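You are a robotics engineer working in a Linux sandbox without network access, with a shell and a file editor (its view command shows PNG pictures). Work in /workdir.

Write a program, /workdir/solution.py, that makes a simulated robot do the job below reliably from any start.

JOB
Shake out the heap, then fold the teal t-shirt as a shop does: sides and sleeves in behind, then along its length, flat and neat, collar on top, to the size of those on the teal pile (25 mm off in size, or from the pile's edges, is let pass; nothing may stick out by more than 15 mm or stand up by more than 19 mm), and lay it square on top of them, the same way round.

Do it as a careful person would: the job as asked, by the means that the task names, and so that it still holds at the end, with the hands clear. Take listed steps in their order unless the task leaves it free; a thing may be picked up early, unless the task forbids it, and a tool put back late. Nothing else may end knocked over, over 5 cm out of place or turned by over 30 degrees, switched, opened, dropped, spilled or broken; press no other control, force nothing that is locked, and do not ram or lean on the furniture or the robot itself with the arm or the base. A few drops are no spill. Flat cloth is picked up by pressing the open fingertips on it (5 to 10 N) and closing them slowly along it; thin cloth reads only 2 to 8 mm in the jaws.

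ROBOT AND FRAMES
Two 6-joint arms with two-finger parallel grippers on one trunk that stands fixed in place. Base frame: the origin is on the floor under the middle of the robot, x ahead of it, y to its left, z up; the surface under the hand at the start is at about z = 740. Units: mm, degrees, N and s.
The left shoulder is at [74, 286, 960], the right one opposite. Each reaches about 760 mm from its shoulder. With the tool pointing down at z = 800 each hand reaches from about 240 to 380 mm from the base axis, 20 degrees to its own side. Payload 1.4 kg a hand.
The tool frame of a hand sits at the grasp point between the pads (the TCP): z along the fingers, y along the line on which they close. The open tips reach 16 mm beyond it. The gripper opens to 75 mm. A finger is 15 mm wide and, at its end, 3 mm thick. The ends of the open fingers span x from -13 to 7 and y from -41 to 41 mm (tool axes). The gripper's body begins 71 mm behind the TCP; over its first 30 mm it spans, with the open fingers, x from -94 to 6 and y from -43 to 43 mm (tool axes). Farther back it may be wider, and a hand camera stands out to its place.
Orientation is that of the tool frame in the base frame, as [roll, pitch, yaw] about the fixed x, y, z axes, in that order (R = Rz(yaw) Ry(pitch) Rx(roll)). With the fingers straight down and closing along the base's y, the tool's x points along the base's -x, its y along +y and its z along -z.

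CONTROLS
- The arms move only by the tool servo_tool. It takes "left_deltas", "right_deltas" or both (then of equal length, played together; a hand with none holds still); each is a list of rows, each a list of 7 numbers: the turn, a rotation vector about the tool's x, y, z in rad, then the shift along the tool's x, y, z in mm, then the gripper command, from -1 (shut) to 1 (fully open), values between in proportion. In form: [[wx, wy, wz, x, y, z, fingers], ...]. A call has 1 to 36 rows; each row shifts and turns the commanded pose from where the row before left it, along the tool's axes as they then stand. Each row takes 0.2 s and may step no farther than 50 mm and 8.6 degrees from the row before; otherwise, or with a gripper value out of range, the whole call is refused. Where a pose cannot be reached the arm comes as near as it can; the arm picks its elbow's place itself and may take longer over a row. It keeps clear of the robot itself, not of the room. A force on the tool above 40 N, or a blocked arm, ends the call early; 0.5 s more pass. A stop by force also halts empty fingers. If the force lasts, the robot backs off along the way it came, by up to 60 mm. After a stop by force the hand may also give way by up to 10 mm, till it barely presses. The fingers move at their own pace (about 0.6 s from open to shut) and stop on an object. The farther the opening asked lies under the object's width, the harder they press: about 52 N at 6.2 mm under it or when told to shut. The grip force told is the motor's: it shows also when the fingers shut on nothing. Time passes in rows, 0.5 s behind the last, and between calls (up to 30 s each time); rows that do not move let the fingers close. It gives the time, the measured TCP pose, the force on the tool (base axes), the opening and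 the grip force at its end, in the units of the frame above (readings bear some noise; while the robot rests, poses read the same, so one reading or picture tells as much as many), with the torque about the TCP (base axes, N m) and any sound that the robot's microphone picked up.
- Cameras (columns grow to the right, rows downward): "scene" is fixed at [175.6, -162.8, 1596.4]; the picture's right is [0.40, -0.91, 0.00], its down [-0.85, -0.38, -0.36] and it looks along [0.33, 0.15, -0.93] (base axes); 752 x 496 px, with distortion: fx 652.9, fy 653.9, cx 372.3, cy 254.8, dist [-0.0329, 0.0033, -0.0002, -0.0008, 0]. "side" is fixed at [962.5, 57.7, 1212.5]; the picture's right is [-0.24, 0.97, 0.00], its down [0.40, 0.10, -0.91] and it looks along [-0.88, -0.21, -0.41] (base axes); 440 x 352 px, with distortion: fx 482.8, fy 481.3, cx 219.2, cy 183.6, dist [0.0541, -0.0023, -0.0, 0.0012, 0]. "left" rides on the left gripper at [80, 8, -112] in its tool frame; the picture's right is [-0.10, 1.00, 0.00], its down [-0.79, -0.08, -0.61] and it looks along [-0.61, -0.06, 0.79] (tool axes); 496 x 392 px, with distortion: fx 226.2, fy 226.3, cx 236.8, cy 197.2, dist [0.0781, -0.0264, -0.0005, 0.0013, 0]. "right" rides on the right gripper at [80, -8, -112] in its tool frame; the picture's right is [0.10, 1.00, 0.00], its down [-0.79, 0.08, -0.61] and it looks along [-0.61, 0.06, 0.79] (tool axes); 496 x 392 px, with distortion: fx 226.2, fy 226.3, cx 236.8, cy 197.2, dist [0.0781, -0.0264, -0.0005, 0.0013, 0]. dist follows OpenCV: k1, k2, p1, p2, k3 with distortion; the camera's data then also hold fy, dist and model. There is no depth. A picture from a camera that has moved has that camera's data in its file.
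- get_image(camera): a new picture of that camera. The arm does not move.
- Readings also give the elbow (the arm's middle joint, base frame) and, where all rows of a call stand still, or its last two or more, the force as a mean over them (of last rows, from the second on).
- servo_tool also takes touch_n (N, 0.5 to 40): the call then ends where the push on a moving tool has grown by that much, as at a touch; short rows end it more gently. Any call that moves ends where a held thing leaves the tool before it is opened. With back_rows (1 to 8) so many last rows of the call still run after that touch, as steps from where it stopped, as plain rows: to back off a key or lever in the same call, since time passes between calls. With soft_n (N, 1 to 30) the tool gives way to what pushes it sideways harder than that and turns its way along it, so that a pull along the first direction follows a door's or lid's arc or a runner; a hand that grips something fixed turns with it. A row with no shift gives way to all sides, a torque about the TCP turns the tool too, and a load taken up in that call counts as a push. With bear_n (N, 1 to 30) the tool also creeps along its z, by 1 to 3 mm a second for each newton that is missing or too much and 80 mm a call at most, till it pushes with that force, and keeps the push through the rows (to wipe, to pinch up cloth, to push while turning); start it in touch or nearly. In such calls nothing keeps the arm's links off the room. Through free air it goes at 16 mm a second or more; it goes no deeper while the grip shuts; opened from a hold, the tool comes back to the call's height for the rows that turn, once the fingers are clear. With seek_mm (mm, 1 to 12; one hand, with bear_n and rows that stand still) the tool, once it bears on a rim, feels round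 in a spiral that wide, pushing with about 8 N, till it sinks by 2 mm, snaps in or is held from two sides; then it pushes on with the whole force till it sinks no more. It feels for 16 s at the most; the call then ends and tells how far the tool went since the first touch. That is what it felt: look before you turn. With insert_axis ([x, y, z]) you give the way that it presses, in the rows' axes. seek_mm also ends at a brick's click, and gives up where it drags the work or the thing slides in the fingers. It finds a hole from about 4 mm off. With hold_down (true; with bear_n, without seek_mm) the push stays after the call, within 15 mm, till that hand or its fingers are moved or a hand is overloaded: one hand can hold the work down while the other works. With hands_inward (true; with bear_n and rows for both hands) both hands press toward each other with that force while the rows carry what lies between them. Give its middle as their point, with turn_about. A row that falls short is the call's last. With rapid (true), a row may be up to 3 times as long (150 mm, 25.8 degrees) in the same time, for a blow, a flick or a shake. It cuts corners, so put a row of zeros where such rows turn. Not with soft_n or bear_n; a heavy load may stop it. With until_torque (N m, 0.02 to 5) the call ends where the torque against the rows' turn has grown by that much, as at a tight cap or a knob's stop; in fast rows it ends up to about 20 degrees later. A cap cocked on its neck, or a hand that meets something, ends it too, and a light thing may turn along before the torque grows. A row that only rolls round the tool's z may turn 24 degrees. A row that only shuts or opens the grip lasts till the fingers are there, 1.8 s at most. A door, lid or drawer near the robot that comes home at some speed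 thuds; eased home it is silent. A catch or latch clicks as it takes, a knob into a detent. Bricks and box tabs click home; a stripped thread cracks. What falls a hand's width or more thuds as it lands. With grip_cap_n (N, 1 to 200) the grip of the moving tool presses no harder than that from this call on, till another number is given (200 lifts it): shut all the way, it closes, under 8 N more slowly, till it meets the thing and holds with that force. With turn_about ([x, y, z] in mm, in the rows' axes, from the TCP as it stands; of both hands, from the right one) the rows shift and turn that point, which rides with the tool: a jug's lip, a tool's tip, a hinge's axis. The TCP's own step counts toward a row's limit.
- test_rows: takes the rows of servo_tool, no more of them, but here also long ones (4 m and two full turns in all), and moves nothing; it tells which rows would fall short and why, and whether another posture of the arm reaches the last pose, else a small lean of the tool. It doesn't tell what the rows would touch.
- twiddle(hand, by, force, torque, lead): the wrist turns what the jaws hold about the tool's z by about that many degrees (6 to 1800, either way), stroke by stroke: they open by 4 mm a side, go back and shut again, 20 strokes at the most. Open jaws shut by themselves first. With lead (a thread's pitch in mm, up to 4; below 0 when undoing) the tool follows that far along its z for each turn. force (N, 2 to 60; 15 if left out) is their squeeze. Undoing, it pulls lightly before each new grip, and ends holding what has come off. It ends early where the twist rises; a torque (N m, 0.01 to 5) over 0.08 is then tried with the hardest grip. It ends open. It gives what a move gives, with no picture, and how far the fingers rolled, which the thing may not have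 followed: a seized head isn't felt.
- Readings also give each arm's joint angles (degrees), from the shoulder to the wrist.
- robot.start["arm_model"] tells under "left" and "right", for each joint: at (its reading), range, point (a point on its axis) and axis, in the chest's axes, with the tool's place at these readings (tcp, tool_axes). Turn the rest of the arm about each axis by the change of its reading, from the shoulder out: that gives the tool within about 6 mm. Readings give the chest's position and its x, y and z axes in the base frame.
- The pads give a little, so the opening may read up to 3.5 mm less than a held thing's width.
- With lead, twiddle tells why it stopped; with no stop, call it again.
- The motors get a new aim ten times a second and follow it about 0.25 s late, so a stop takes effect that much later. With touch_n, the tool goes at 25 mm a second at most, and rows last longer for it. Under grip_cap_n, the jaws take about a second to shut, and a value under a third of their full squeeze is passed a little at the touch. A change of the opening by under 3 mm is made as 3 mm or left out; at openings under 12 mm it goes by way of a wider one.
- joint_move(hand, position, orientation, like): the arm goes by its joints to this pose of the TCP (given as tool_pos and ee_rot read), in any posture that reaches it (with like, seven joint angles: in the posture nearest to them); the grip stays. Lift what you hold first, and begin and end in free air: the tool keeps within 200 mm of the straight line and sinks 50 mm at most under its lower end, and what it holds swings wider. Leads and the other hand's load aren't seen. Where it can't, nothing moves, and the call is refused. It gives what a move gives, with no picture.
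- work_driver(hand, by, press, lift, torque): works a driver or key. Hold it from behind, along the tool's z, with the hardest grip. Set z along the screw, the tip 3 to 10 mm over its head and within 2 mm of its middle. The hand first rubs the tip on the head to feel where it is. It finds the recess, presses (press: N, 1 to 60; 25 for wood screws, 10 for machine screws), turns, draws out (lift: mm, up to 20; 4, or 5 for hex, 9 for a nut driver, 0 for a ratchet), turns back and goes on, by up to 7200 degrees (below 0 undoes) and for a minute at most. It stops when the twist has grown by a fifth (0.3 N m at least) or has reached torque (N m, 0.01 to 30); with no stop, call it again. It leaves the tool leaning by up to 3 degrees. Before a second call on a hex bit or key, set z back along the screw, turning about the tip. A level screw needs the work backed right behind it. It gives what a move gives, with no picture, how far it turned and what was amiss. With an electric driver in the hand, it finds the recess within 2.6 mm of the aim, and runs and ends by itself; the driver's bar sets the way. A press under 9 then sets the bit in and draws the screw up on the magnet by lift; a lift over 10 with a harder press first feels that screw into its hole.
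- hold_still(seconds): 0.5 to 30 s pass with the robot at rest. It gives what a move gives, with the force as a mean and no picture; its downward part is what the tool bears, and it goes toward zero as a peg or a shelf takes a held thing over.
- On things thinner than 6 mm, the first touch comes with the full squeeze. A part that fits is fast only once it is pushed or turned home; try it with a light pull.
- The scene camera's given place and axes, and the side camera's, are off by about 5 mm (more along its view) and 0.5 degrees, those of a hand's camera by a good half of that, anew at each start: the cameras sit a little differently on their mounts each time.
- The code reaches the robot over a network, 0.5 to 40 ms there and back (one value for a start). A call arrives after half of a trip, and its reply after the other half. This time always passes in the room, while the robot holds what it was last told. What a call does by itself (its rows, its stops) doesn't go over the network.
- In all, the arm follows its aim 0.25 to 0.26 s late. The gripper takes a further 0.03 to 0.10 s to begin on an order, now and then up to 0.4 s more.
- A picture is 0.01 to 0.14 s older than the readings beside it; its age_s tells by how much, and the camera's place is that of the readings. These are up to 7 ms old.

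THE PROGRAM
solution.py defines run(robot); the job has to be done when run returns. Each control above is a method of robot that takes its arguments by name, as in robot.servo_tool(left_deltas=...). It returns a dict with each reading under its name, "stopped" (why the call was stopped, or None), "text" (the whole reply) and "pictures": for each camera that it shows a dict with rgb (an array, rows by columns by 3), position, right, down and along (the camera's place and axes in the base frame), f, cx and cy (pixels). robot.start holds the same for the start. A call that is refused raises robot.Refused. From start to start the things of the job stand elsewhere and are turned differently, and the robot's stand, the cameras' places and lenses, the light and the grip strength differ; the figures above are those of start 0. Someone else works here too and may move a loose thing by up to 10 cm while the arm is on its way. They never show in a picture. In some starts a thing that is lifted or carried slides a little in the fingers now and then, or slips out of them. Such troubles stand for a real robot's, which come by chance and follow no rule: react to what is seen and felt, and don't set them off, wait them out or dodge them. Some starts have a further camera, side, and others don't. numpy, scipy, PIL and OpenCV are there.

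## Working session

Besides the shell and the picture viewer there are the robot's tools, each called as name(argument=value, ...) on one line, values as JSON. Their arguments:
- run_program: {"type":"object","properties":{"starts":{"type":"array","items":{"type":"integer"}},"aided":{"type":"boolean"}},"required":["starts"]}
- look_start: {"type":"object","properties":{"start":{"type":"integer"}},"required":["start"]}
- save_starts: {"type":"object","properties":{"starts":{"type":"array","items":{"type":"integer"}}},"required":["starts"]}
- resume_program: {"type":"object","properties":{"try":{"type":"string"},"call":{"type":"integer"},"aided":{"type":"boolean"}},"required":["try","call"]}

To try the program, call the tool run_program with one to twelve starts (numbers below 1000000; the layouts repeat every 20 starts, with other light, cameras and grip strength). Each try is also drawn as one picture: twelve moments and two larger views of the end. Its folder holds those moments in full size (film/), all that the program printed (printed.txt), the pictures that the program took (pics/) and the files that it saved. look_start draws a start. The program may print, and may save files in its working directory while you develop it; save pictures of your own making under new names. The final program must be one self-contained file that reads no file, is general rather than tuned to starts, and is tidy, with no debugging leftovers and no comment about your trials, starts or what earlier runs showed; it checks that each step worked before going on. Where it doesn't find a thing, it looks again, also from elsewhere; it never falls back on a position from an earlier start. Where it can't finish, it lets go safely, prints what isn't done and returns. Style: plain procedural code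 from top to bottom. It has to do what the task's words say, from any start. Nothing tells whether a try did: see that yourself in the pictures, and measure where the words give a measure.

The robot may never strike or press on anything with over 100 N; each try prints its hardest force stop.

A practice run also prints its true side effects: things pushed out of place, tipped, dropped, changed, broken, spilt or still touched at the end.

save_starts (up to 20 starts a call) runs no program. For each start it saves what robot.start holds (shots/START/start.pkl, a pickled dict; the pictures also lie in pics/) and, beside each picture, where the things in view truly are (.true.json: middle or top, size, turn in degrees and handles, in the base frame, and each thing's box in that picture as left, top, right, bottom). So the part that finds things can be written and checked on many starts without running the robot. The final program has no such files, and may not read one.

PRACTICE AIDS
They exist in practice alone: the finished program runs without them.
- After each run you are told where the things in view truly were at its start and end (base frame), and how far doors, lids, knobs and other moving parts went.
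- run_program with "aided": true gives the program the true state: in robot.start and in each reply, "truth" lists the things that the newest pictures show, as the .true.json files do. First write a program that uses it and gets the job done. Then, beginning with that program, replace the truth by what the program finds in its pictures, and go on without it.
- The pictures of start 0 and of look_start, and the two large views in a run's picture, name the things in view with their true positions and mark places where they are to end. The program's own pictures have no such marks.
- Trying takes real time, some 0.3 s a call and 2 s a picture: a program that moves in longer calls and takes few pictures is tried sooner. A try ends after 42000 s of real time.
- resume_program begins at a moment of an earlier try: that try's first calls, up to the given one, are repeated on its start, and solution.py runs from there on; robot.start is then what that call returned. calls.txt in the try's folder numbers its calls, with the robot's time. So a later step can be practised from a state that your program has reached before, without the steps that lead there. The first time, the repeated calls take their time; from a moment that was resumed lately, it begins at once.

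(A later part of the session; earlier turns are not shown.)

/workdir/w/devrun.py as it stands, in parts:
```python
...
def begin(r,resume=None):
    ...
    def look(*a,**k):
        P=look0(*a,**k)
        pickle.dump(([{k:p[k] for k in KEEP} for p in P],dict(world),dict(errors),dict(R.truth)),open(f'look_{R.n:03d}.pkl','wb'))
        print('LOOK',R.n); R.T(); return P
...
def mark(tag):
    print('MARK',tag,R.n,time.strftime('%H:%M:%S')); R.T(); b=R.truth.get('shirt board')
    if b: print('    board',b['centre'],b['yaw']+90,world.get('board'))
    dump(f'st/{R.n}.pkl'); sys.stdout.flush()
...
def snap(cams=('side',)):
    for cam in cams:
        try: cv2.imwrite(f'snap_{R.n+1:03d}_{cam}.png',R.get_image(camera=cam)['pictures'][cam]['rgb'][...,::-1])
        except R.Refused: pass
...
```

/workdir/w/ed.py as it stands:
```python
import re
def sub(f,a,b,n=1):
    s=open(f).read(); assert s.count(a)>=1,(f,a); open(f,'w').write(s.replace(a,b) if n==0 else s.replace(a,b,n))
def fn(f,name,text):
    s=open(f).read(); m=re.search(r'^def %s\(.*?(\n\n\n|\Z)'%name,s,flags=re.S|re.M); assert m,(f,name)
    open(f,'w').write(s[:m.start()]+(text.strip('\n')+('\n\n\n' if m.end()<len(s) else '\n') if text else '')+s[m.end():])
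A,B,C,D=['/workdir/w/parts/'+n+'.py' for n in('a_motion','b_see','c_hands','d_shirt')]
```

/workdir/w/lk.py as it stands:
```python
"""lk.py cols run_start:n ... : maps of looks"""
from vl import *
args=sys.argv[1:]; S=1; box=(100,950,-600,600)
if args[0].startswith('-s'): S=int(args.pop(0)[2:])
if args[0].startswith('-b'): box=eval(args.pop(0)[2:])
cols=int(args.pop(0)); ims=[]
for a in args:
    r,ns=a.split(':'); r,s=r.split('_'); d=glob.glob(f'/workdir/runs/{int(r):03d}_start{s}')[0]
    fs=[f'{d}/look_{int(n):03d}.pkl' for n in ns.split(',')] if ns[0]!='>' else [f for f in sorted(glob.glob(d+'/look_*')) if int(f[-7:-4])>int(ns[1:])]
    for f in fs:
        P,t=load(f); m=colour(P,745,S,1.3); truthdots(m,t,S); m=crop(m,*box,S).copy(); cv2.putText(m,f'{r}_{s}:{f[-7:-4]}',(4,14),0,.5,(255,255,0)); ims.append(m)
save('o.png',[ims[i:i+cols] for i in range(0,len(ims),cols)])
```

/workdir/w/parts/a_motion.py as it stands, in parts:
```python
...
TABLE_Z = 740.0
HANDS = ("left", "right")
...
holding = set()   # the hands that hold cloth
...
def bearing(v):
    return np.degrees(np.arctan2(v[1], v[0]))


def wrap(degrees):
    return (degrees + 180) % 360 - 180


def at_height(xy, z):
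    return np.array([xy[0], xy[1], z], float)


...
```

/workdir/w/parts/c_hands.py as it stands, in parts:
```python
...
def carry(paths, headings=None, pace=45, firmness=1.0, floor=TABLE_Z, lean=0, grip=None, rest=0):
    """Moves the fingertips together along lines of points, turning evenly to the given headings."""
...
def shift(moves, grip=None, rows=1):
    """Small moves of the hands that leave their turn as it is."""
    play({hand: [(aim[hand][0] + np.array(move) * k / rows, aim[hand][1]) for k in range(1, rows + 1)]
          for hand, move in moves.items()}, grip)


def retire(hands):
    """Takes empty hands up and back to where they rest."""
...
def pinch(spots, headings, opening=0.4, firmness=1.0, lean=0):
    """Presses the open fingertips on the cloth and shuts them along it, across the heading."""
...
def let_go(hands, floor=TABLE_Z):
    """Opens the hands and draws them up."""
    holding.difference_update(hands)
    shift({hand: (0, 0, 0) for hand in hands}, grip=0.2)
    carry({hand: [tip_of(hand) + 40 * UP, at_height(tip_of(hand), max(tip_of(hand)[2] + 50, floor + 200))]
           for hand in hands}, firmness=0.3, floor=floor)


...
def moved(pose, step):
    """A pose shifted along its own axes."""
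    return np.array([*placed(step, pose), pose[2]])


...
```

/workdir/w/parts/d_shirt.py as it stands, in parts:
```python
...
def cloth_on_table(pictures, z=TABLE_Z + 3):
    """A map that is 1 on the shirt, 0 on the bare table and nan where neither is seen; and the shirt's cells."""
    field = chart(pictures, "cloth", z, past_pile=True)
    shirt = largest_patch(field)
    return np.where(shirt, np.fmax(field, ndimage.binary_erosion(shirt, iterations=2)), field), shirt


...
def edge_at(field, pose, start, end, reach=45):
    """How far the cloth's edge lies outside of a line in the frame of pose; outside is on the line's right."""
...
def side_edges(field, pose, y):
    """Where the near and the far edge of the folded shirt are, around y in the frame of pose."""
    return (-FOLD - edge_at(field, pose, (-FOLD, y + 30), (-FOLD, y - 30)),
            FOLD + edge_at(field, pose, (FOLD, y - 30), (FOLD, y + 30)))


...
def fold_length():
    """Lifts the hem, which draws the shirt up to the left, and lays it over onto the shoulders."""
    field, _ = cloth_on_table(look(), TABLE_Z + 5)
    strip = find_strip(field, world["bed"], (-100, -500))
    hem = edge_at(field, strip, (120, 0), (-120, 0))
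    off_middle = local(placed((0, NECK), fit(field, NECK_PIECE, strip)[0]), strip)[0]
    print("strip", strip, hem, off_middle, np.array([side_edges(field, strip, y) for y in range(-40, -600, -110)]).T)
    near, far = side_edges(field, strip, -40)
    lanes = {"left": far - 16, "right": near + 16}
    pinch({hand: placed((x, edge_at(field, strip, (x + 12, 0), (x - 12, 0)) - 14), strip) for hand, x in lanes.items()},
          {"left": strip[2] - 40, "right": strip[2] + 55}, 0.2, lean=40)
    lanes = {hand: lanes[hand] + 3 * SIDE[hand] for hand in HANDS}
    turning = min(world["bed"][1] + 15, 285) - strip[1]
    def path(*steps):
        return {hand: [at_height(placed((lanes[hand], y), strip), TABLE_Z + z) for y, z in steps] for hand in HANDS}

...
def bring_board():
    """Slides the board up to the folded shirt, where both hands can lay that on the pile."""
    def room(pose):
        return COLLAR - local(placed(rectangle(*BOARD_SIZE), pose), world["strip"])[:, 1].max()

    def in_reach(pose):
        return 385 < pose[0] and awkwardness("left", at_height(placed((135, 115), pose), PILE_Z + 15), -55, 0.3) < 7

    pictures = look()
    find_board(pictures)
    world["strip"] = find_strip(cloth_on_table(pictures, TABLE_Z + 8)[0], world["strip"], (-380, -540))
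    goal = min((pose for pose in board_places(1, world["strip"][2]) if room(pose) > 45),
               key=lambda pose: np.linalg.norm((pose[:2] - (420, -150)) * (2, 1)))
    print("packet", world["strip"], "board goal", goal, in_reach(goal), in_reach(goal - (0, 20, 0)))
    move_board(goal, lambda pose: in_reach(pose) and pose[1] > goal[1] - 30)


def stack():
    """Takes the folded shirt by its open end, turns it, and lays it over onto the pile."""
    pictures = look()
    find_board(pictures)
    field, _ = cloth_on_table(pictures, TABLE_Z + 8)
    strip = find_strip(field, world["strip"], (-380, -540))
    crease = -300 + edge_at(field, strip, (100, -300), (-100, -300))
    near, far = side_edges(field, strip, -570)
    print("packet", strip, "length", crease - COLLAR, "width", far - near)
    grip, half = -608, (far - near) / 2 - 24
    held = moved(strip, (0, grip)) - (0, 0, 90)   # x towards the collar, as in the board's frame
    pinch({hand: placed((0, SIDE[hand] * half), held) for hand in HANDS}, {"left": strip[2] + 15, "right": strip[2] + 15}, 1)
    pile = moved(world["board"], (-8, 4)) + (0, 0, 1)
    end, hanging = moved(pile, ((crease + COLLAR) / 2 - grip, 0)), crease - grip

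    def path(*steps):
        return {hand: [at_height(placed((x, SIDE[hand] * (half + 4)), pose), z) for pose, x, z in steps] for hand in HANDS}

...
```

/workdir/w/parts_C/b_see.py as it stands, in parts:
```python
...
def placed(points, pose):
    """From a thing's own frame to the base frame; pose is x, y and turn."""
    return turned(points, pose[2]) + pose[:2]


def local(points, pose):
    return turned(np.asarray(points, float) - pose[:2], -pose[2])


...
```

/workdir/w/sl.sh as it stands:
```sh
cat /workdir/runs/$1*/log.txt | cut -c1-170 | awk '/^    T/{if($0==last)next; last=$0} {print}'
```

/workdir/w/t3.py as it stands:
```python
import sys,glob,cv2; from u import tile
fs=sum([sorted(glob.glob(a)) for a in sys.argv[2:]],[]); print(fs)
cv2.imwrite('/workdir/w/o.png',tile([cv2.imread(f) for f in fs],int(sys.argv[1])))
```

resume_program(try="039_start25", call=142, aided=true)

```text
start 25: the program ran to its end; ended at 206 s after 7 calls; force stops 0; side effects: shirt board was pushed out of place; picture: runs/040_start25/film.png
truly, at the start (base frame, mm): teal t-shirt middle [487.0, -131.0, 784.0], its own corners (two of the hem, then the upper outer ends) [[493.0, -37.0, 744.0], [504.0, -144.0, 742.0], [375.0, -33.0, 752.0], [557.0, -72.0, 741.0]], the middle of its top edge [440.0, -235.0, 745.0], 12% lying open
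truly, at the end (base frame, mm): teal t-shirt middle [518.0, -76.0, 747.0], its own corners (two of the hem, then the upper outer ends) [[457.0, 270.0, 749.0], [584.0, 284.0, 748.0], [448.0, -255.0, 745.0], [569.0, -216.0, 765.0]], the middle of its top edge [518.0, -377.0, 742.0], 53% lying open; smoked cupboard door middle [-28.0, 478.0, 1228.0], turned to 0.0 degrees (shut 0.0, open 110.0); folded teal t-shirt middle [365.0, -594.0, 777.0], turned -89.0 degrees
truly, parts that move: smoked cupboard door turns from 0 (shut) to 110 (open) degrees: 0 at the start, 0 to 0 on the way, 0 at the end
```

```bash
cd /workdir && sh w/sl.sh 040 && python3 w/lk.py -s2 -b250,900,-480,380 2 '40_25:>150'
```

```text
#143 2r 200.4s 9R  |l 470,168,1041 e-1,-1,7 F-3,-0,-1 w0.0 |r 353,-113,1103 e1,2,3 F0,0,1 w0.0
#146 4r 204.1s 15R  |l 370,89,1204 e0,-1,-0 F1,-1,2 w0.0 |r 445,-518,1092 e1,2,4 F-2,0,-1 w0.0
#149 2r 206.3s 8R  |l 334,259,1113 e-0,-2,2 F2,-1,2 w0.0 |r 338,-300,1110 e1,-0,-1 F1,-1,1 w0.0
LOOK 149
    T [[457, 270, 749], [584, 284, 748], [448, -255, 745], [569, -216, 765]] neck [518, -377, 742] open 0.53 top 784.0
Traceback (most recent call last):
  File "solution.py", line 10, in run
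    steps(fold_length); d.look(); snap()
    ~~~~~^^^^^^^^^^^^^
  File "solution.py", line 6, in steps
    for f in fs: f(); mark(f.__name__)
                 ~^^
  File "/workdir/w/parts/d_shirt.py", line 310, in fold_length
    strip = find_strip(field, world["bed"], (-100, -500))
  File "/workdir/w/parts/d_shirt.py", line 299, in find_strip
    middles = [placed((np.mean(side_edges(field, pose, y)), y), pose) for y in ys]
                               ~~~~~~~~~~^^^^^^^^^^^^^^^^
  File "/workdir/w/parts/d_shirt.py", line 293, in side_edges
    return (-FOLD - edge_at(field, pose, (-FOLD, y + 30), (-FOLD, y - 30)),
                    ~~~~~~~^^^^^^^^^^^^^^^^^^^^^^^^^^^^^^^^^^^^^^^^^^^^^^^
  File "/workdir/w/parts/d_shirt.py", line 75, in edge_at
    raise Trouble("an edge of the shirt is not where it should be")
a_motion.Trouble: an edge of the shirt is not where it should beTraceback (most recent call last):
  File "/workdir/w/lk.py", line 12, in <module>
    save('o.png',[ims[i:i+cols] for i in range(0,len(ims),cols)])
    ~~~~^^^^^^^^^^^^^^^^^^^^^^^^^^^^^^^^^^^^^^^^^^^^^^^^^^^^^^^^^
  File "/workdir/w/vl.py", line 28, in save
    W=max(r.shape[1] for r in R); A=np.vstack([np.pad(r,((0,4),(0,W-r.shape[1]),(0,0))) for r in R])
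ValueError: max() iterable argument is empty
```

View /workdir/w/o.png

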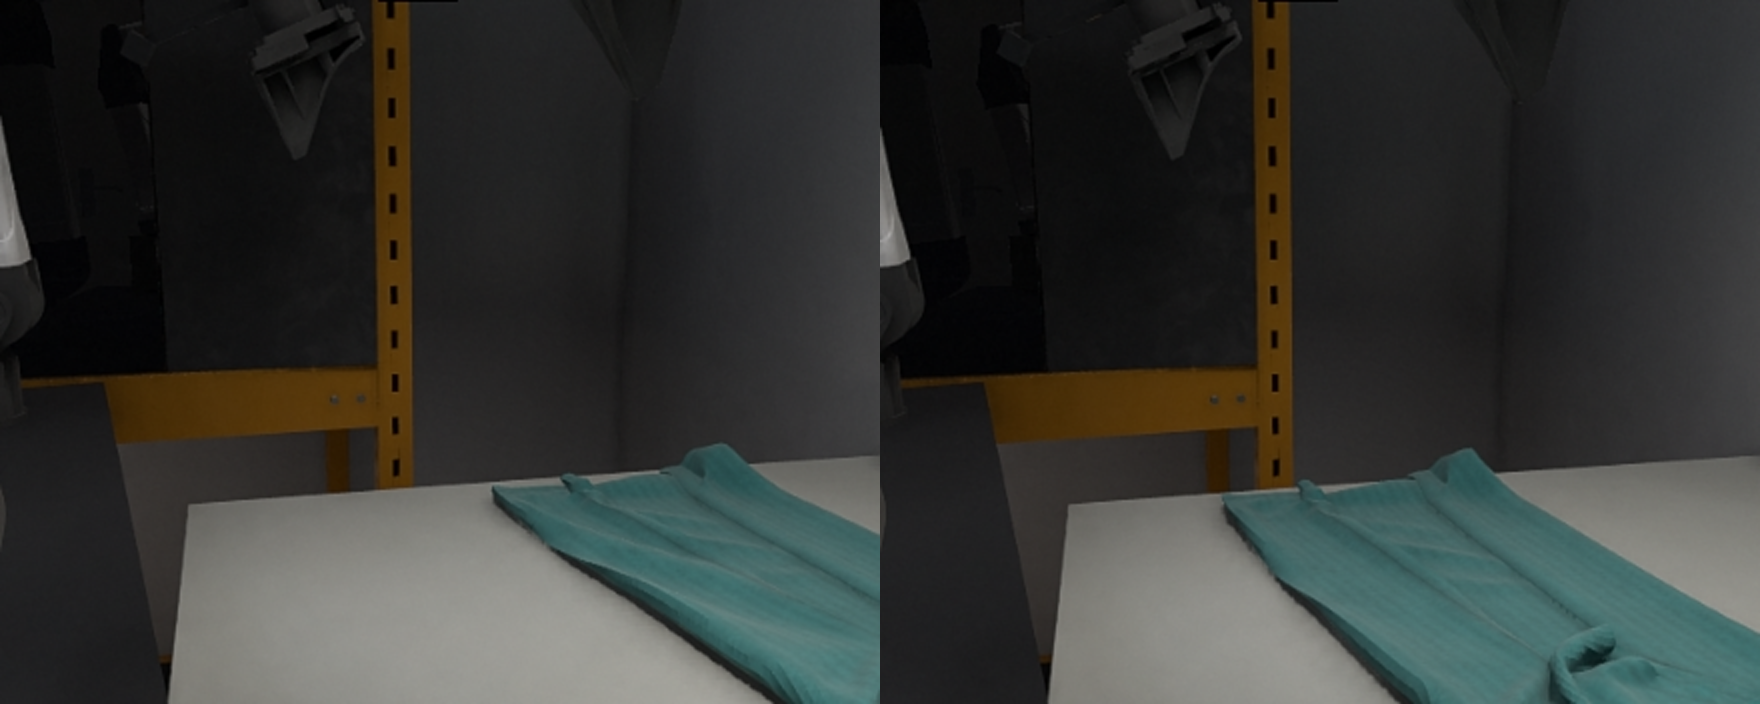

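```bash
cd /workdir && cat > /tmp/e.py <<'E'
import sys; sys.path.insert(0,'/workdir/w')
from ed import *
fn(D,'find_strip','''
def find_strip(pictures, ys):
    """Map and pose of the folded shirt: its middle line from its sides at two places, and along that from its neck."""
    field, shirt = cloth_on_table(pictures, TABLE_Z + 5)
    middle, _, turn = cv2.minAreaRect(MAP_XY[shirt].astype(np.float32))
    pose = np.array([*middle, wrap(4 * turn) / 4])
    pose = moved(pose, (0, local(MAP_XY[shirt], pose)[:, 1].min() - COLLAR))
    middles = [placed((np.mean(side_edges(field, pose, y)), y), pose) for y in ys]
    pose = moved(np.array([*middles[0], bearing(middles[0] - middles[1]) - 90]), (0, -ys[0]))
    return field, moved(pose, (0, -edge_at(field, pose, (-25, NECK), (25, NECK))))
''')
sub(D,'''    field, _ = cloth_on_table(look(), TABLE_Z + 5)
    strip = find_strip(field, world["bed"], (-100, -500))
''','''    field, strip = find_strip(look(), (-100, -500))
''')
sub(D,'''world["strip"] = find_strip(cloth_on_table(pictures, TABLE_Z + 8)[0], world["strip"], (-380, -540))''','''_, world["strip"] = find_strip(pictures, (-380, -540))''')
sub(D,'''    field, _ = cloth_on_table(pictures, TABLE_Z + 8)
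    strip = find_strip(field, world["strip"], (-380, -540))
''','''    field, strip = find_strip(pictures, (-380, -540))
''')
E
python3 /tmp/e.py
```

```text
(no output)
```

resume_program(try="039_start25", call=142, aided=true)

```text
start 25: the program ran to its end; ended at 235 s after 33 calls; force stops 0; side effects: shirt board was pushed out of place; picture: runs/041_start25/film.png
truly, at the start (base frame, mm): teal t-shirt middle [487.0, -131.0, 784.0], its own corners (two of the hem, then the upper outer ends) [[493.0, -37.0, 744.0], [504.0, -144.0, 742.0], [375.0, -33.0, 752.0], [557.0, -72.0, 741.0]], the middle of its top edge [440.0, -235.0, 745.0], 12% lying open
truly, at the end (base frame, mm): teal t-shirt middle [538.0, 128.0, 753.0], its own corners (two of the hem, then the upper outer ends) [[423.0, 10.0, 768.0], [568.0, 16.0, 772.0], [488.0, 102.0, 745.0], [610.0, 140.0, 759.0]], the middle of its top edge [561.0, -22.0, 742.0], 27% lying open; smoked cupboard door middle [-28.0, 478.0, 1228.0], turned to 0.0 degrees (shut 0.0, open 110.0); folded teal t-shirt middle [365.0, -594.0, 777.0], turned -89.0 degrees
truly, parts that move: smoked cupboard door turns from 0 (shut) to 110 (open) degrees: 0 at the start, 0 to 0 on the way, 0 at the end
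```

```bash
cd /workdir && sh w/sl.sh 041 && python3 w/lk.py -s2 -b250,900,-480,380 2 '41_25:>150'
```

```text
#143 2r 200.4s 9R  |l 470,168,1041 e-1,-1,7 F-3,-0,-1 w0.0 |r 353,-113,1103 e1,2,3 F0,0,1 w0.0
#146 3r 204.1s 15R  |l 370,90,1204 e1,-0,-1 F0,0,0 w0.0 |r 446,-519,1092 e1,1,4 F-3,1,-1 w0.0
#149 2r 206.3s 8R  |l 334,259,1114 e0,-2,2 F3,-1,3 w0.0 |r 338,-301,1110 e2,-1,-1 F1,-0,2 w0.0
LOOK 149
    T [[457, 270, 749], [584, 284, 748], [448, -255, 745], [569, -216, 765]] neck [518, -377, 742] open 0.53 top 784.0
strip [513.2 274.    0.9] 4.0 -3.9897090636144257 [[-140.5 -142.  -140.5 -135.  -132.  -139. ]
 [ 142.   140.   137.   134.   133.   129.5]]
#150 2r 209.2s 10R  |l 637,272,850 e7,-1,14 F-0,0,2 w45.0 |r 390,259,822 e-0,2,9 F1,-0,2 w44.8
#151 5r 210.1s 2  |l 635,270,798 e6,-2,14 F2,-1,1 w45.0 |r 390,260,768 e1,4,7 F0,0,1 w44.8
#152 13r 211.2s 3  |l 644,269,780 e20,-5,36 F-3,-0,6 w45.0 |r 401,272,757 e12,18,40 F-3,-4,6 w44.8
#153 15r 212.4s 1  |l 643,267,778 e18,-7,35 F-2,-0,6 w2.9 |r 407,271,757 e18,17,40 F-2,-5,6 w3.2
#154 45r 216.2s 16R  |l 618,288,1220 e-2,-0,0 F-4,0,-5 w2.7 |r 400,265,1179 e6,1,-3 F-2,-4,-2 w3.2
    T [[430, 303, 1191], [601, 314, 1167], [488, 101, 745], [608, 137, 768]] neck [562, -23, 742] open 0.26 top 1201.0
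#157 26r 218.7s 9R  |l 635,138,1005 e-1,3,9 F1,0,1 w2.7 |r 384,118,968 e-1,0,-5 F3,4,0 w3.0
    T [[423, 149, 944], [607, 170, 962], [488, 102, 745], [609, 142, 764]] neck [562, -22, 742] open 0.26 top 987.0
#158 17r 220.3s 5R  |l 641,46,886 e2,2,11 F5,-1,1 w2.7 |r 386,38,855 e-0,2,-3 F3,4,0 w3.0
    T [[418, 59, 818], [600, 78, 849], [488, 102, 745], [610, 141, 759]] neck [562, -22, 742] open 0.27 top 870.0
PEEK 161
neck [375.  595.    0.9] 0.05405405405405406 expected [508.5 590.    0.9]
#162 17r 221.9s 4  |l 641,-2,804 e3,1,10 F4,-2,-0 w2.7 |r 391,-4,784 e4,6,8 F0,1,2 w3.0
    T [[426, 14, 769], [591, 29, 767], [488, 102, 745], [610, 140, 759]] neck [562, -22, 742] open 0.27 top 793.0
#165 15r 223.5s 1  |l 641,-2,804 e4,1,10 F-3,2,0 w44.8 |r 391,-4,783 e4,5,7 F-0,-0,0 w45.4
#166 12r 224.8s 4  |l 636,-1,958 e2,-1,-11 F-3,1,-2 w44.8 |r 389,-8,941 e1,0,-7 F-0,-0,-2 w45.4
#167 2r 226.9s 7R  |l 335,260,1110 e0,-2,-1 F2,0,3 w44.8 |r 341,-299,1114 e4,1,3 F1,0,1 w45.4
MARK fold_length 167 01:45:59
    T [[423, 10, 768], [568, 16, 772], [488, 102, 745], [610, 140, 759]] neck [561, -22, 742] open 0.27 top 793.0
    board [373.0, -598.0, 744.0] -1.0 [ 369.4 -599.4   -0.8]
#168 2r 229.2s 9R  |l 470,168,1039 e-1,-1,5 F-0,-0,1 w0.0 |r 350,-115,1102 e-1,-0,3 F0,0,0 w0.0
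#171 3r 232.9s 15R  |l 372,85,1208 e2,-5,3 F1,-2,4 w0.0 |r 445,-521,1091 e0,-1,4 F-2,0,-2 w0.0
#174 3r 235.3s 8R  |l 336,258,1116 e2,-3,5 F3,-1,3 w0.0 |r 339,-301,1112 e2,-1,1 F1,0,2 w0.0
LOOK 174
```

View /workdir/w/o.png

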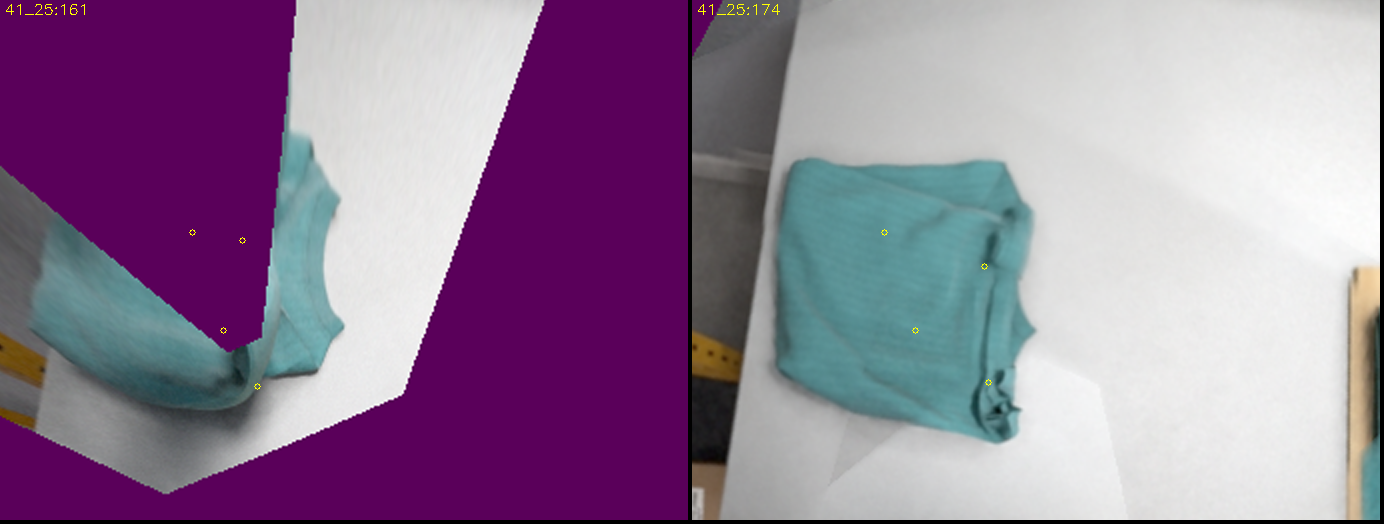

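```bash
cd /workdir && ls runs/041_start25/pics runs/041_start25/*.png | head -40; python3 w/t3.py 3 'runs/041_start25/snap_*'
```

```text
runs/041_start25/film.png
runs/041_start25/snap_155_side.png
runs/041_start25/snap_156_scene.png
runs/041_start25/snap_159_side.png
runs/041_start25/snap_160_scene.png
runs/041_start25/snap_163_side.png
runs/041_start25/snap_164_scene.png
runs/041_start25/snap_175_side.png

runs/041_start25/pics:
173_left.json
173_left.png
174_right.json
174_right.png
176_left.json
176_left.png
177_right.json
177_right.png
185_side.json
185_side.png
186_scene.json
186_scene.png
189_side.json
189_side.png
190_scene.json
190_scene.png
191_right.json
191_right.png
193_side.json
193_side.png
194_scene.json
194_scene.png
199_left.json
199_left.png
200_right.json
200_right.png
202_left.json
202_left.png
203_right.json
203_right.png
['runs/041_start25/snap_155_side.png', 'runs/041_start25/snap_156_scene.png', 'runs/041_start25/snap_159_side.png', 'runs/041_start25/snap_160_scene.png', 'runs/041_start25/snap_163_side.png', 'runs/041_start25/snap_164_scene.png', 'runs/041_start25/snap_175_side.png']
```

View /workdir/w/o.png

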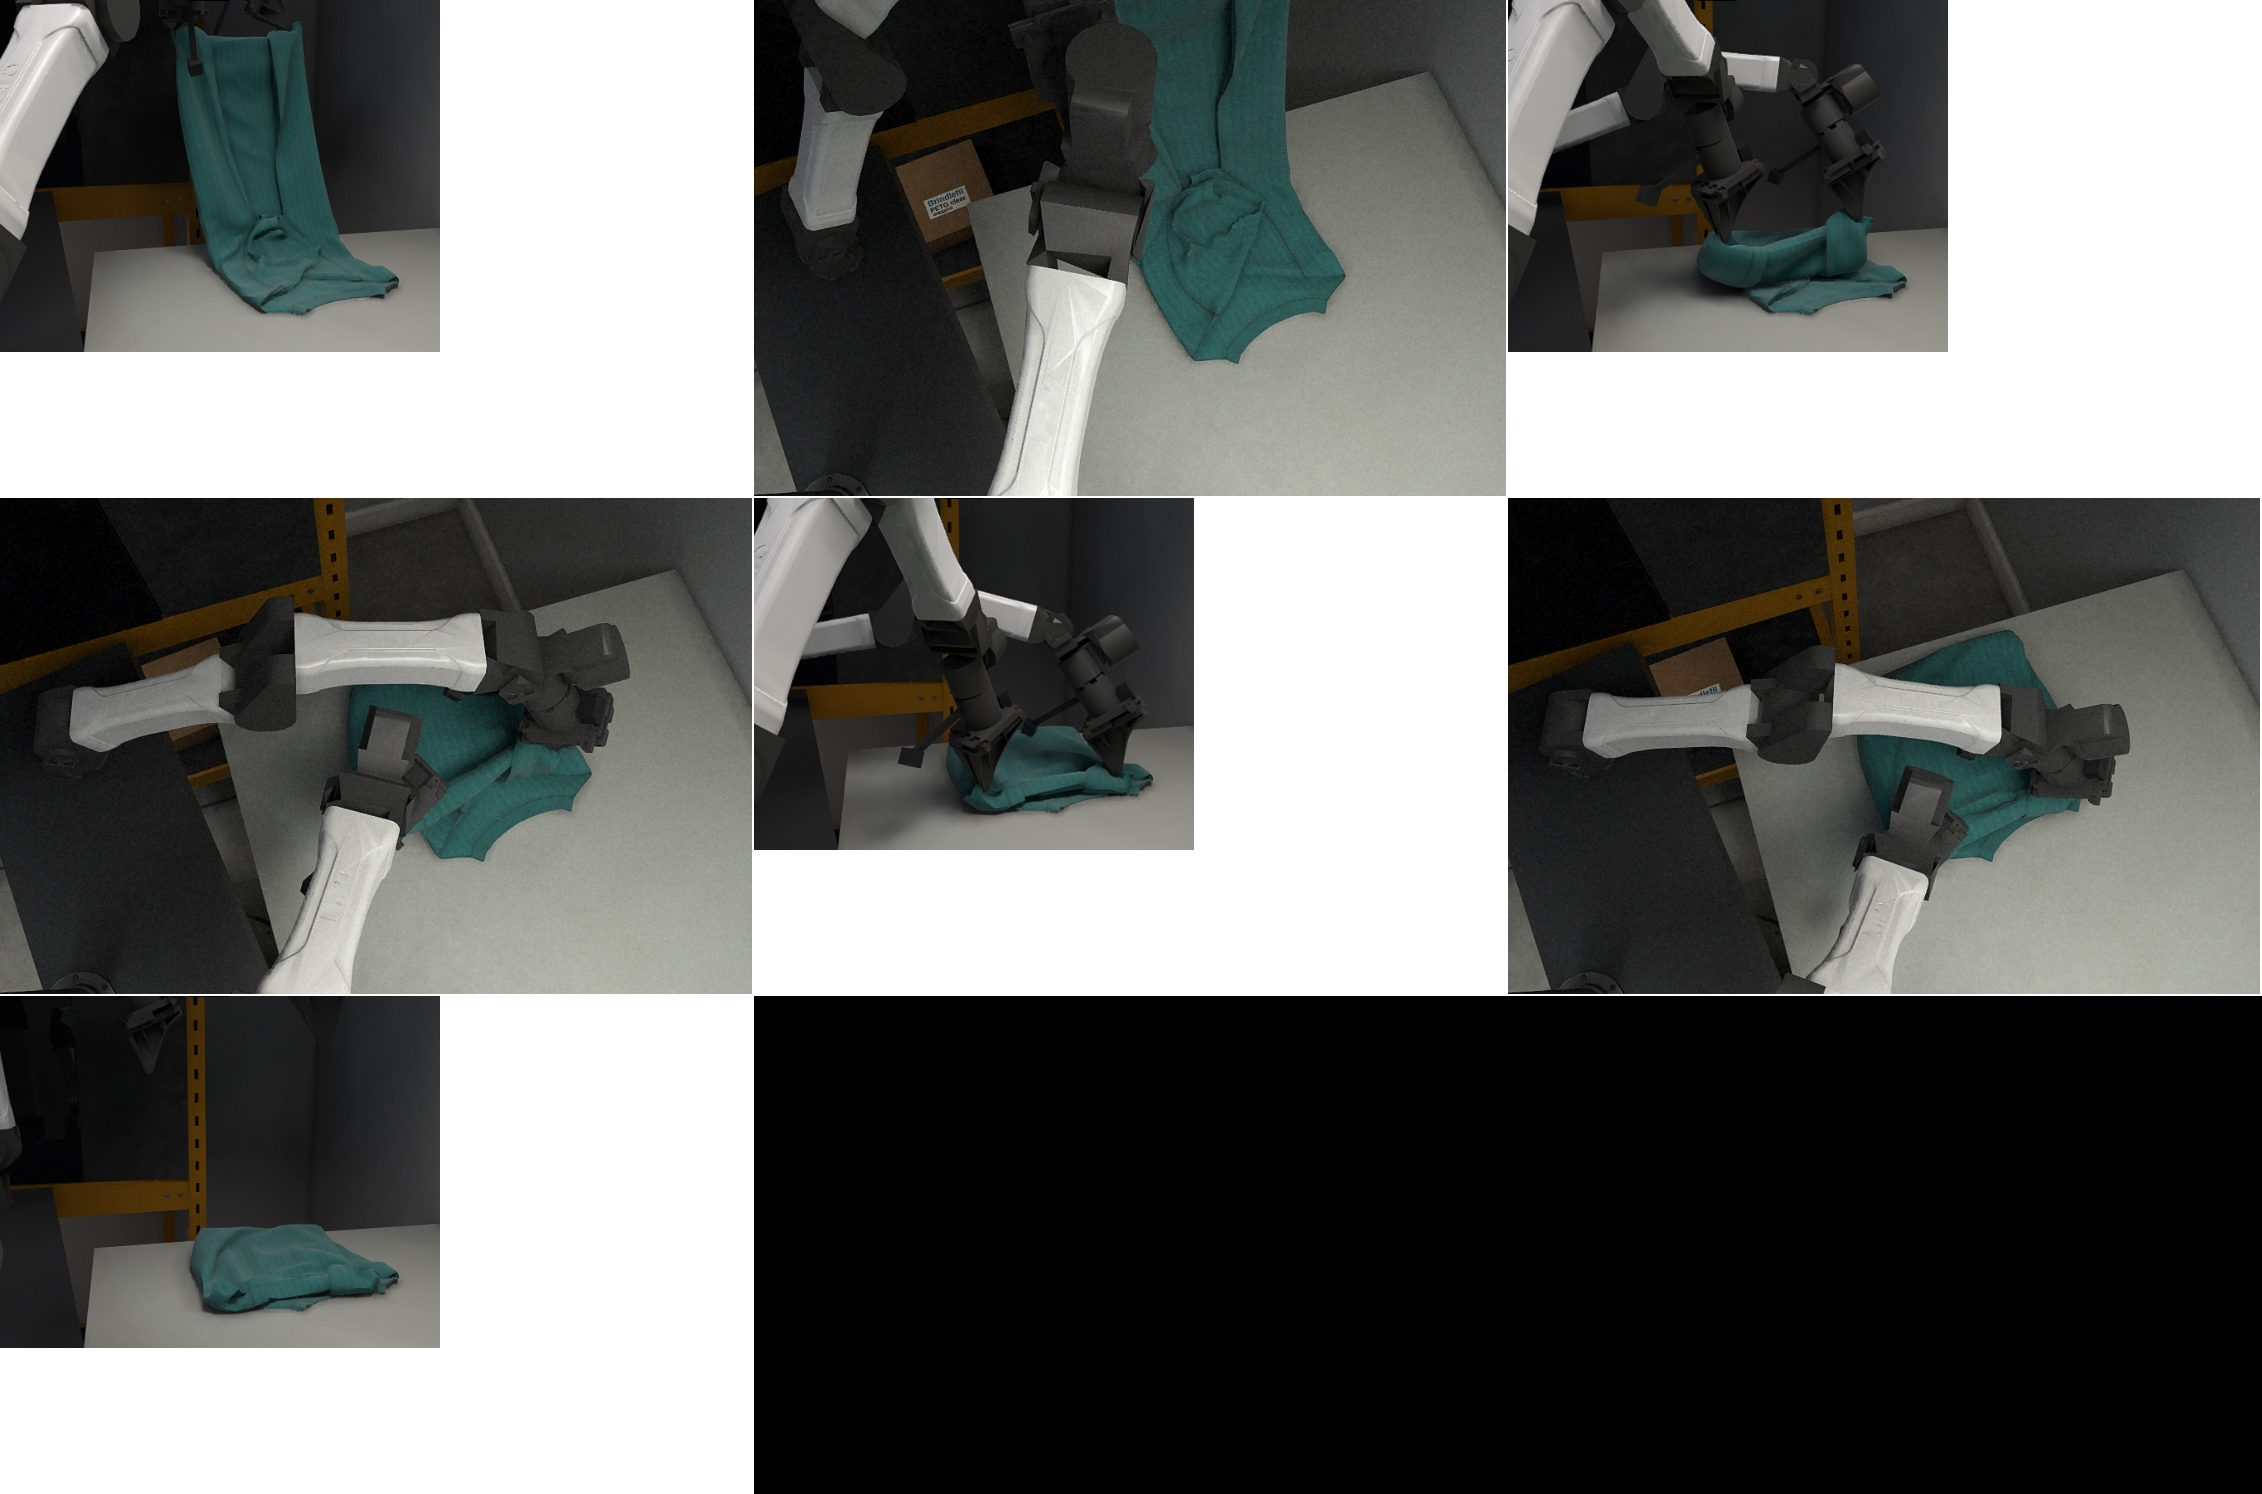

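View /workdir/runs/041_start25/film.png

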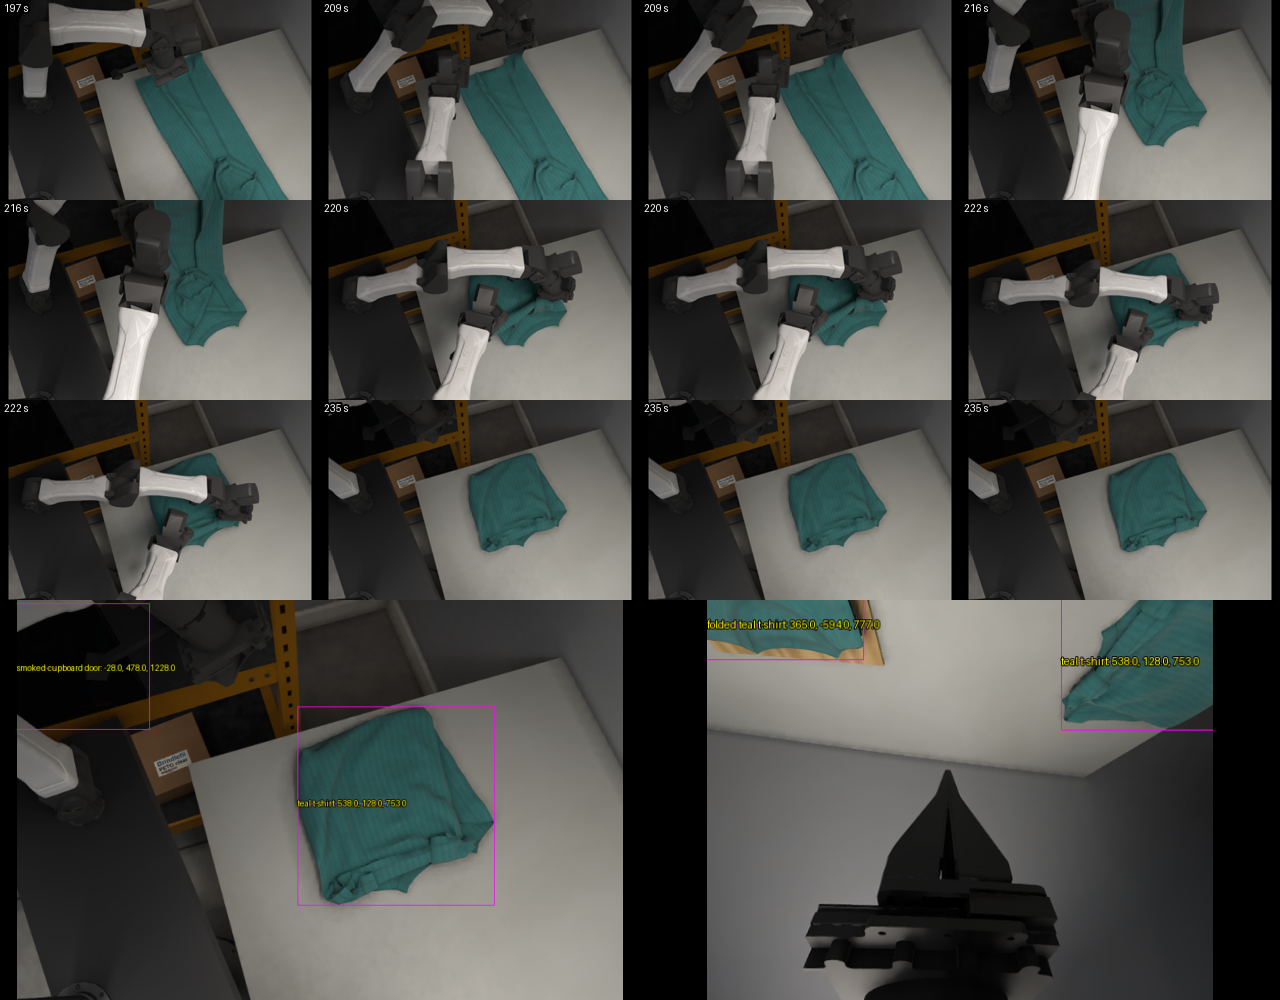

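```bash
cd /workdir && cat > w/mk.py <<'E'
"""mk.py try call 'code' | - : driver that resumes"""
import sys,glob,textwrap
t,n,code=sys.argv[1:4]
if code=='-': code=sys.stdin.read()
st=max((f for f in glob.glob(f'/workdir/runs/{t}/st/*.pkl') if int(f.split('/')[-1][:-4])<=int(n)),key=lambda f:int(f.split('/')[-1][:-4]))
open('/workdir/solution.py','w').write(f'''import sys; sys.path.insert(0,'/workdir/w')
import devrun; from devrun import mark, snap
from d_shirt import *
import d_shirt as d, traceback
def steps(*fs):
    for f in fs: f(); mark(f.__name__)
def run(r):
    R=devrun.begin(r,'{st}'); R.n={n}
    try:
{textwrap.indent(code,' '*8)}
    except Exception: traceback.print_exc(file=sys.stdout)
''')
E
cat > w/sn.py <<'E'
"""sn.py cols scale files...: crops round the teal"""
import sys,glob,cv2,numpy as np
cols,S=int(sys.argv[1]),int(sys.argv[2]); fs=sum([sorted(glob.glob('/workdir/runs/'+a)) for a in sys.argv[3:]],[]); ims=[]
for f in fs:
    im=cv2.imread(f); b,g,r=cv2.GaussianBlur(im,(0,0),2).astype(float).transpose(2,0,1); m=((g-r)/(g+r+20)>.2).astype(np.uint8)
    n,l,st,_=cv2.connectedComponentsWithStats(m); x,y,w,h=st[1+st[1:,4].argmax()][:4] if n>1 else (0,0,*im.shape[1::-1])
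    s=int(max(w,h)*1.15+20); c=cv2.getRectSubPix(cv2.copyMakeBorder(im,400,400,400,400,0),(s,s),(400+x+w/2,400+y+h/2)); c=cv2.resize(c,(S,S),interpolation=cv2.INTER_CUBIC)
    c=(255*(c/255)**.7).astype(np.uint8); cv2.putText(c,f.split('/')[3][:3]+' '+f.split('/')[-1][5:-4],(4,14),0,.5,(0,255,255)); ims.append(c)
ims+=[ims[0]*0]*(-len(ims)%cols)
cv2.imwrite('/workdir/w/o2.png',np.vstack([np.hstack(ims[i:i+cols]) for i in range(0,len(ims),cols)]))
E
python3 w/mk.py 041_start25 161 - <<'E'
SS=('side','scene')
L={'left':680,'right':432}
def path(*st): return {h:[(L[h],y,TABLE_Z+z) for y,z in st] for h in HANDS}
carry(path((75,110),(42,35)),{'left':-35,'right':15},30,lean=25)
snap(SS)
holding.clear(); shift({h:(0,0,-14) for h in HANDS},grip=0.6); snap(SS)
carry(path((-20,18),(-70,18),(-80,120)),pace=20,lean=25); retire(HANDS); snap(SS); mark('swept')
field,strip=find_strip(d.look(),(-380,-540))
crease=-300+edge_at(field,strip,(100,-300),(-100,-300)); print(strip,crease)
L={'left':108,'right':-108}
def path(*st): return {h:[at_height(placed((L[h],crease+y),strip),TABLE_Z+z) for y,z in st] for h in HANDS}
pinch({h:placed((L[h],crease-22),strip) for h in HANDS},{'left':-35,'right':50},1,lean=40); snap(SS)
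carry(path((-10,60),(-120,250),(-200,430)),{'left':-45,'right':55},35,lean=50); snap(SS); mark('hang')
carry(path((-300,430),(-300,360),(-140,200),(-50,60),(-30,25)),{'left':-35,'right':50},35,lean=45); snap(SS)
let_go(HANDS); retire(HANDS); snap(SS); d.look()
E
```

```text
(no output)
```

resume_program(try="041_start25", call=161, aided=true)

```text
start 25: the program ran to its end; ended at 225 s after 8 calls; force stops 0; side effects: shirt board was pushed out of place; shop shirt is still touched; picture: runs/042_start25/film.png
truly, at the start (base frame, mm): teal t-shirt middle [487.0, -131.0, 784.0], its own corners (two of the hem, then the upper outer ends) [[493.0, -37.0, 744.0], [504.0, -144.0, 742.0], [375.0, -33.0, 752.0], [557.0, -72.0, 741.0]], the middle of its top edge [440.0, -235.0, 745.0], 12% lying open
truly, at the end (base frame, mm): teal t-shirt middle [544.0, 131.0, 753.0], its own corners (two of the hem, then the upper outer ends) [[457.0, 9.0, 777.0], [596.0, 29.0, 778.0], [488.0, 102.0, 745.0], [611.0, 141.0, 759.0]], the middle of its top edge [562.0, -22.0, 742.0], 26% lying open
truly, parts that move: smoked cupboard door turns from 0 (shut) to 110 (open) degrees: 0 at the start, 0 to 0 on the way, 0 at the end
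```

```bash
cd /workdir && sh w/sl.sh 042 && python3 w/lk.py -s2 -b300,800,-150,380 2 '42_25:>150'; python3 w/sn.py 7 270 '042*/snap*side*' '042*/snap*scene*'
```

```text
#162 12r 221.5s 5  |l 677,83,886 e8,44,84 F-5,2,-0 w2.7 |r 418,60,857 e-11,25,74 F-4,-5,-2 w3.0
   !! right hand out of reach, approached as far as the arm can: row 2 (row 2: the arm would meet the other arm; short by 8.0 mm and 0.0 degrees)
    T [[451, 78, 820], [628, 106, 846], [488, 102, 745], [611, 141, 759]] neck [562, -22, 742] open 0.26 top 868.0
#163 8r 222.2s 3  |l 674,74,872 e4,36,70 F1,0,1 w2.7 |r 434,60,843 e5,26,60 F-3,-2,1 w3.0
   !! left hand out of reach, approached as far as the arm can: row 1 (row 1: the arm would meet the other arm; short by 33.0 mm and 1.0 degrees)
    T [[470, 76, 810], [627, 100, 832], [488, 102, 745], [611, 141, 759]] neck [562, -22, 742] open 0.26 top 853.0
#164 11r 223.1s 2R  |l 670,32,816 e1,-6,14 F-4,2,0 w2.7 |r 435,39,784 e6,4,1 F1,1,2 w3.0
    T [[467, 33, 793], [620, 57, 777], [488, 102, 745], [611, 141, 759]] neck [562, -22, 742] open 0.26 top 796.0
#167 14r 224.5s 1  |l 671,31,801 e2,-7,13 F0,0,0 w59.9 |r 434,39,769 e5,4,0 F0,0,2 w60.2
Traceback (most recent call last):
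  File "solution.py", line 16, in run
    carry(path((-20,18),(-70,18),(-80,120)),pace=20,lean=25); retire(HANDS); snap(SS); mark('swept')
    ~~~~~^^^^^^^^^^^^^^^^^^^^^^^^^^^^^^^^^^^^^^^^^^^^^^^^^^^
  File "/workdir/w/parts/c_hands.py", line 80, in carry
    routes[hand] = postures(hand, tips, turning, firmness, floor, lean, first)
                   ~~~~~~~~^^^^^^^^^^^^^^^^^^^^^^^^^^^^^^^^^^^^^^^^^^^^^^^^^^^
  File "/workdir/w/parts/c_hands.py", line 58, in postures
    raise Trouble(f"the {hand} hand cannot reach {np.round(tip)}")
a_motion.Trouble: the left hand cannot reach [680. -53. 758.]Traceback (most recent call last):
  File "/workdir/w/lk.py", line 12, in <module>
    save('o.png',[ims[i:i+cols] for i in range(0,len(ims),cols)])
    ~~~~^^^^^^^^^^^^^^^^^^^^^^^^^^^^^^^^^^^^^^^^^^^^^^^^^^^^^^^^^
  File "/workdir/w/vl.py", line 28, in save
    W=max(r.shape[1] for r in R); A=np.vstack([np.pad(r,((0,4),(0,W-r.shape[1]),(0,0))) for r in R])
ValueError: max() iterable argument is empty
```

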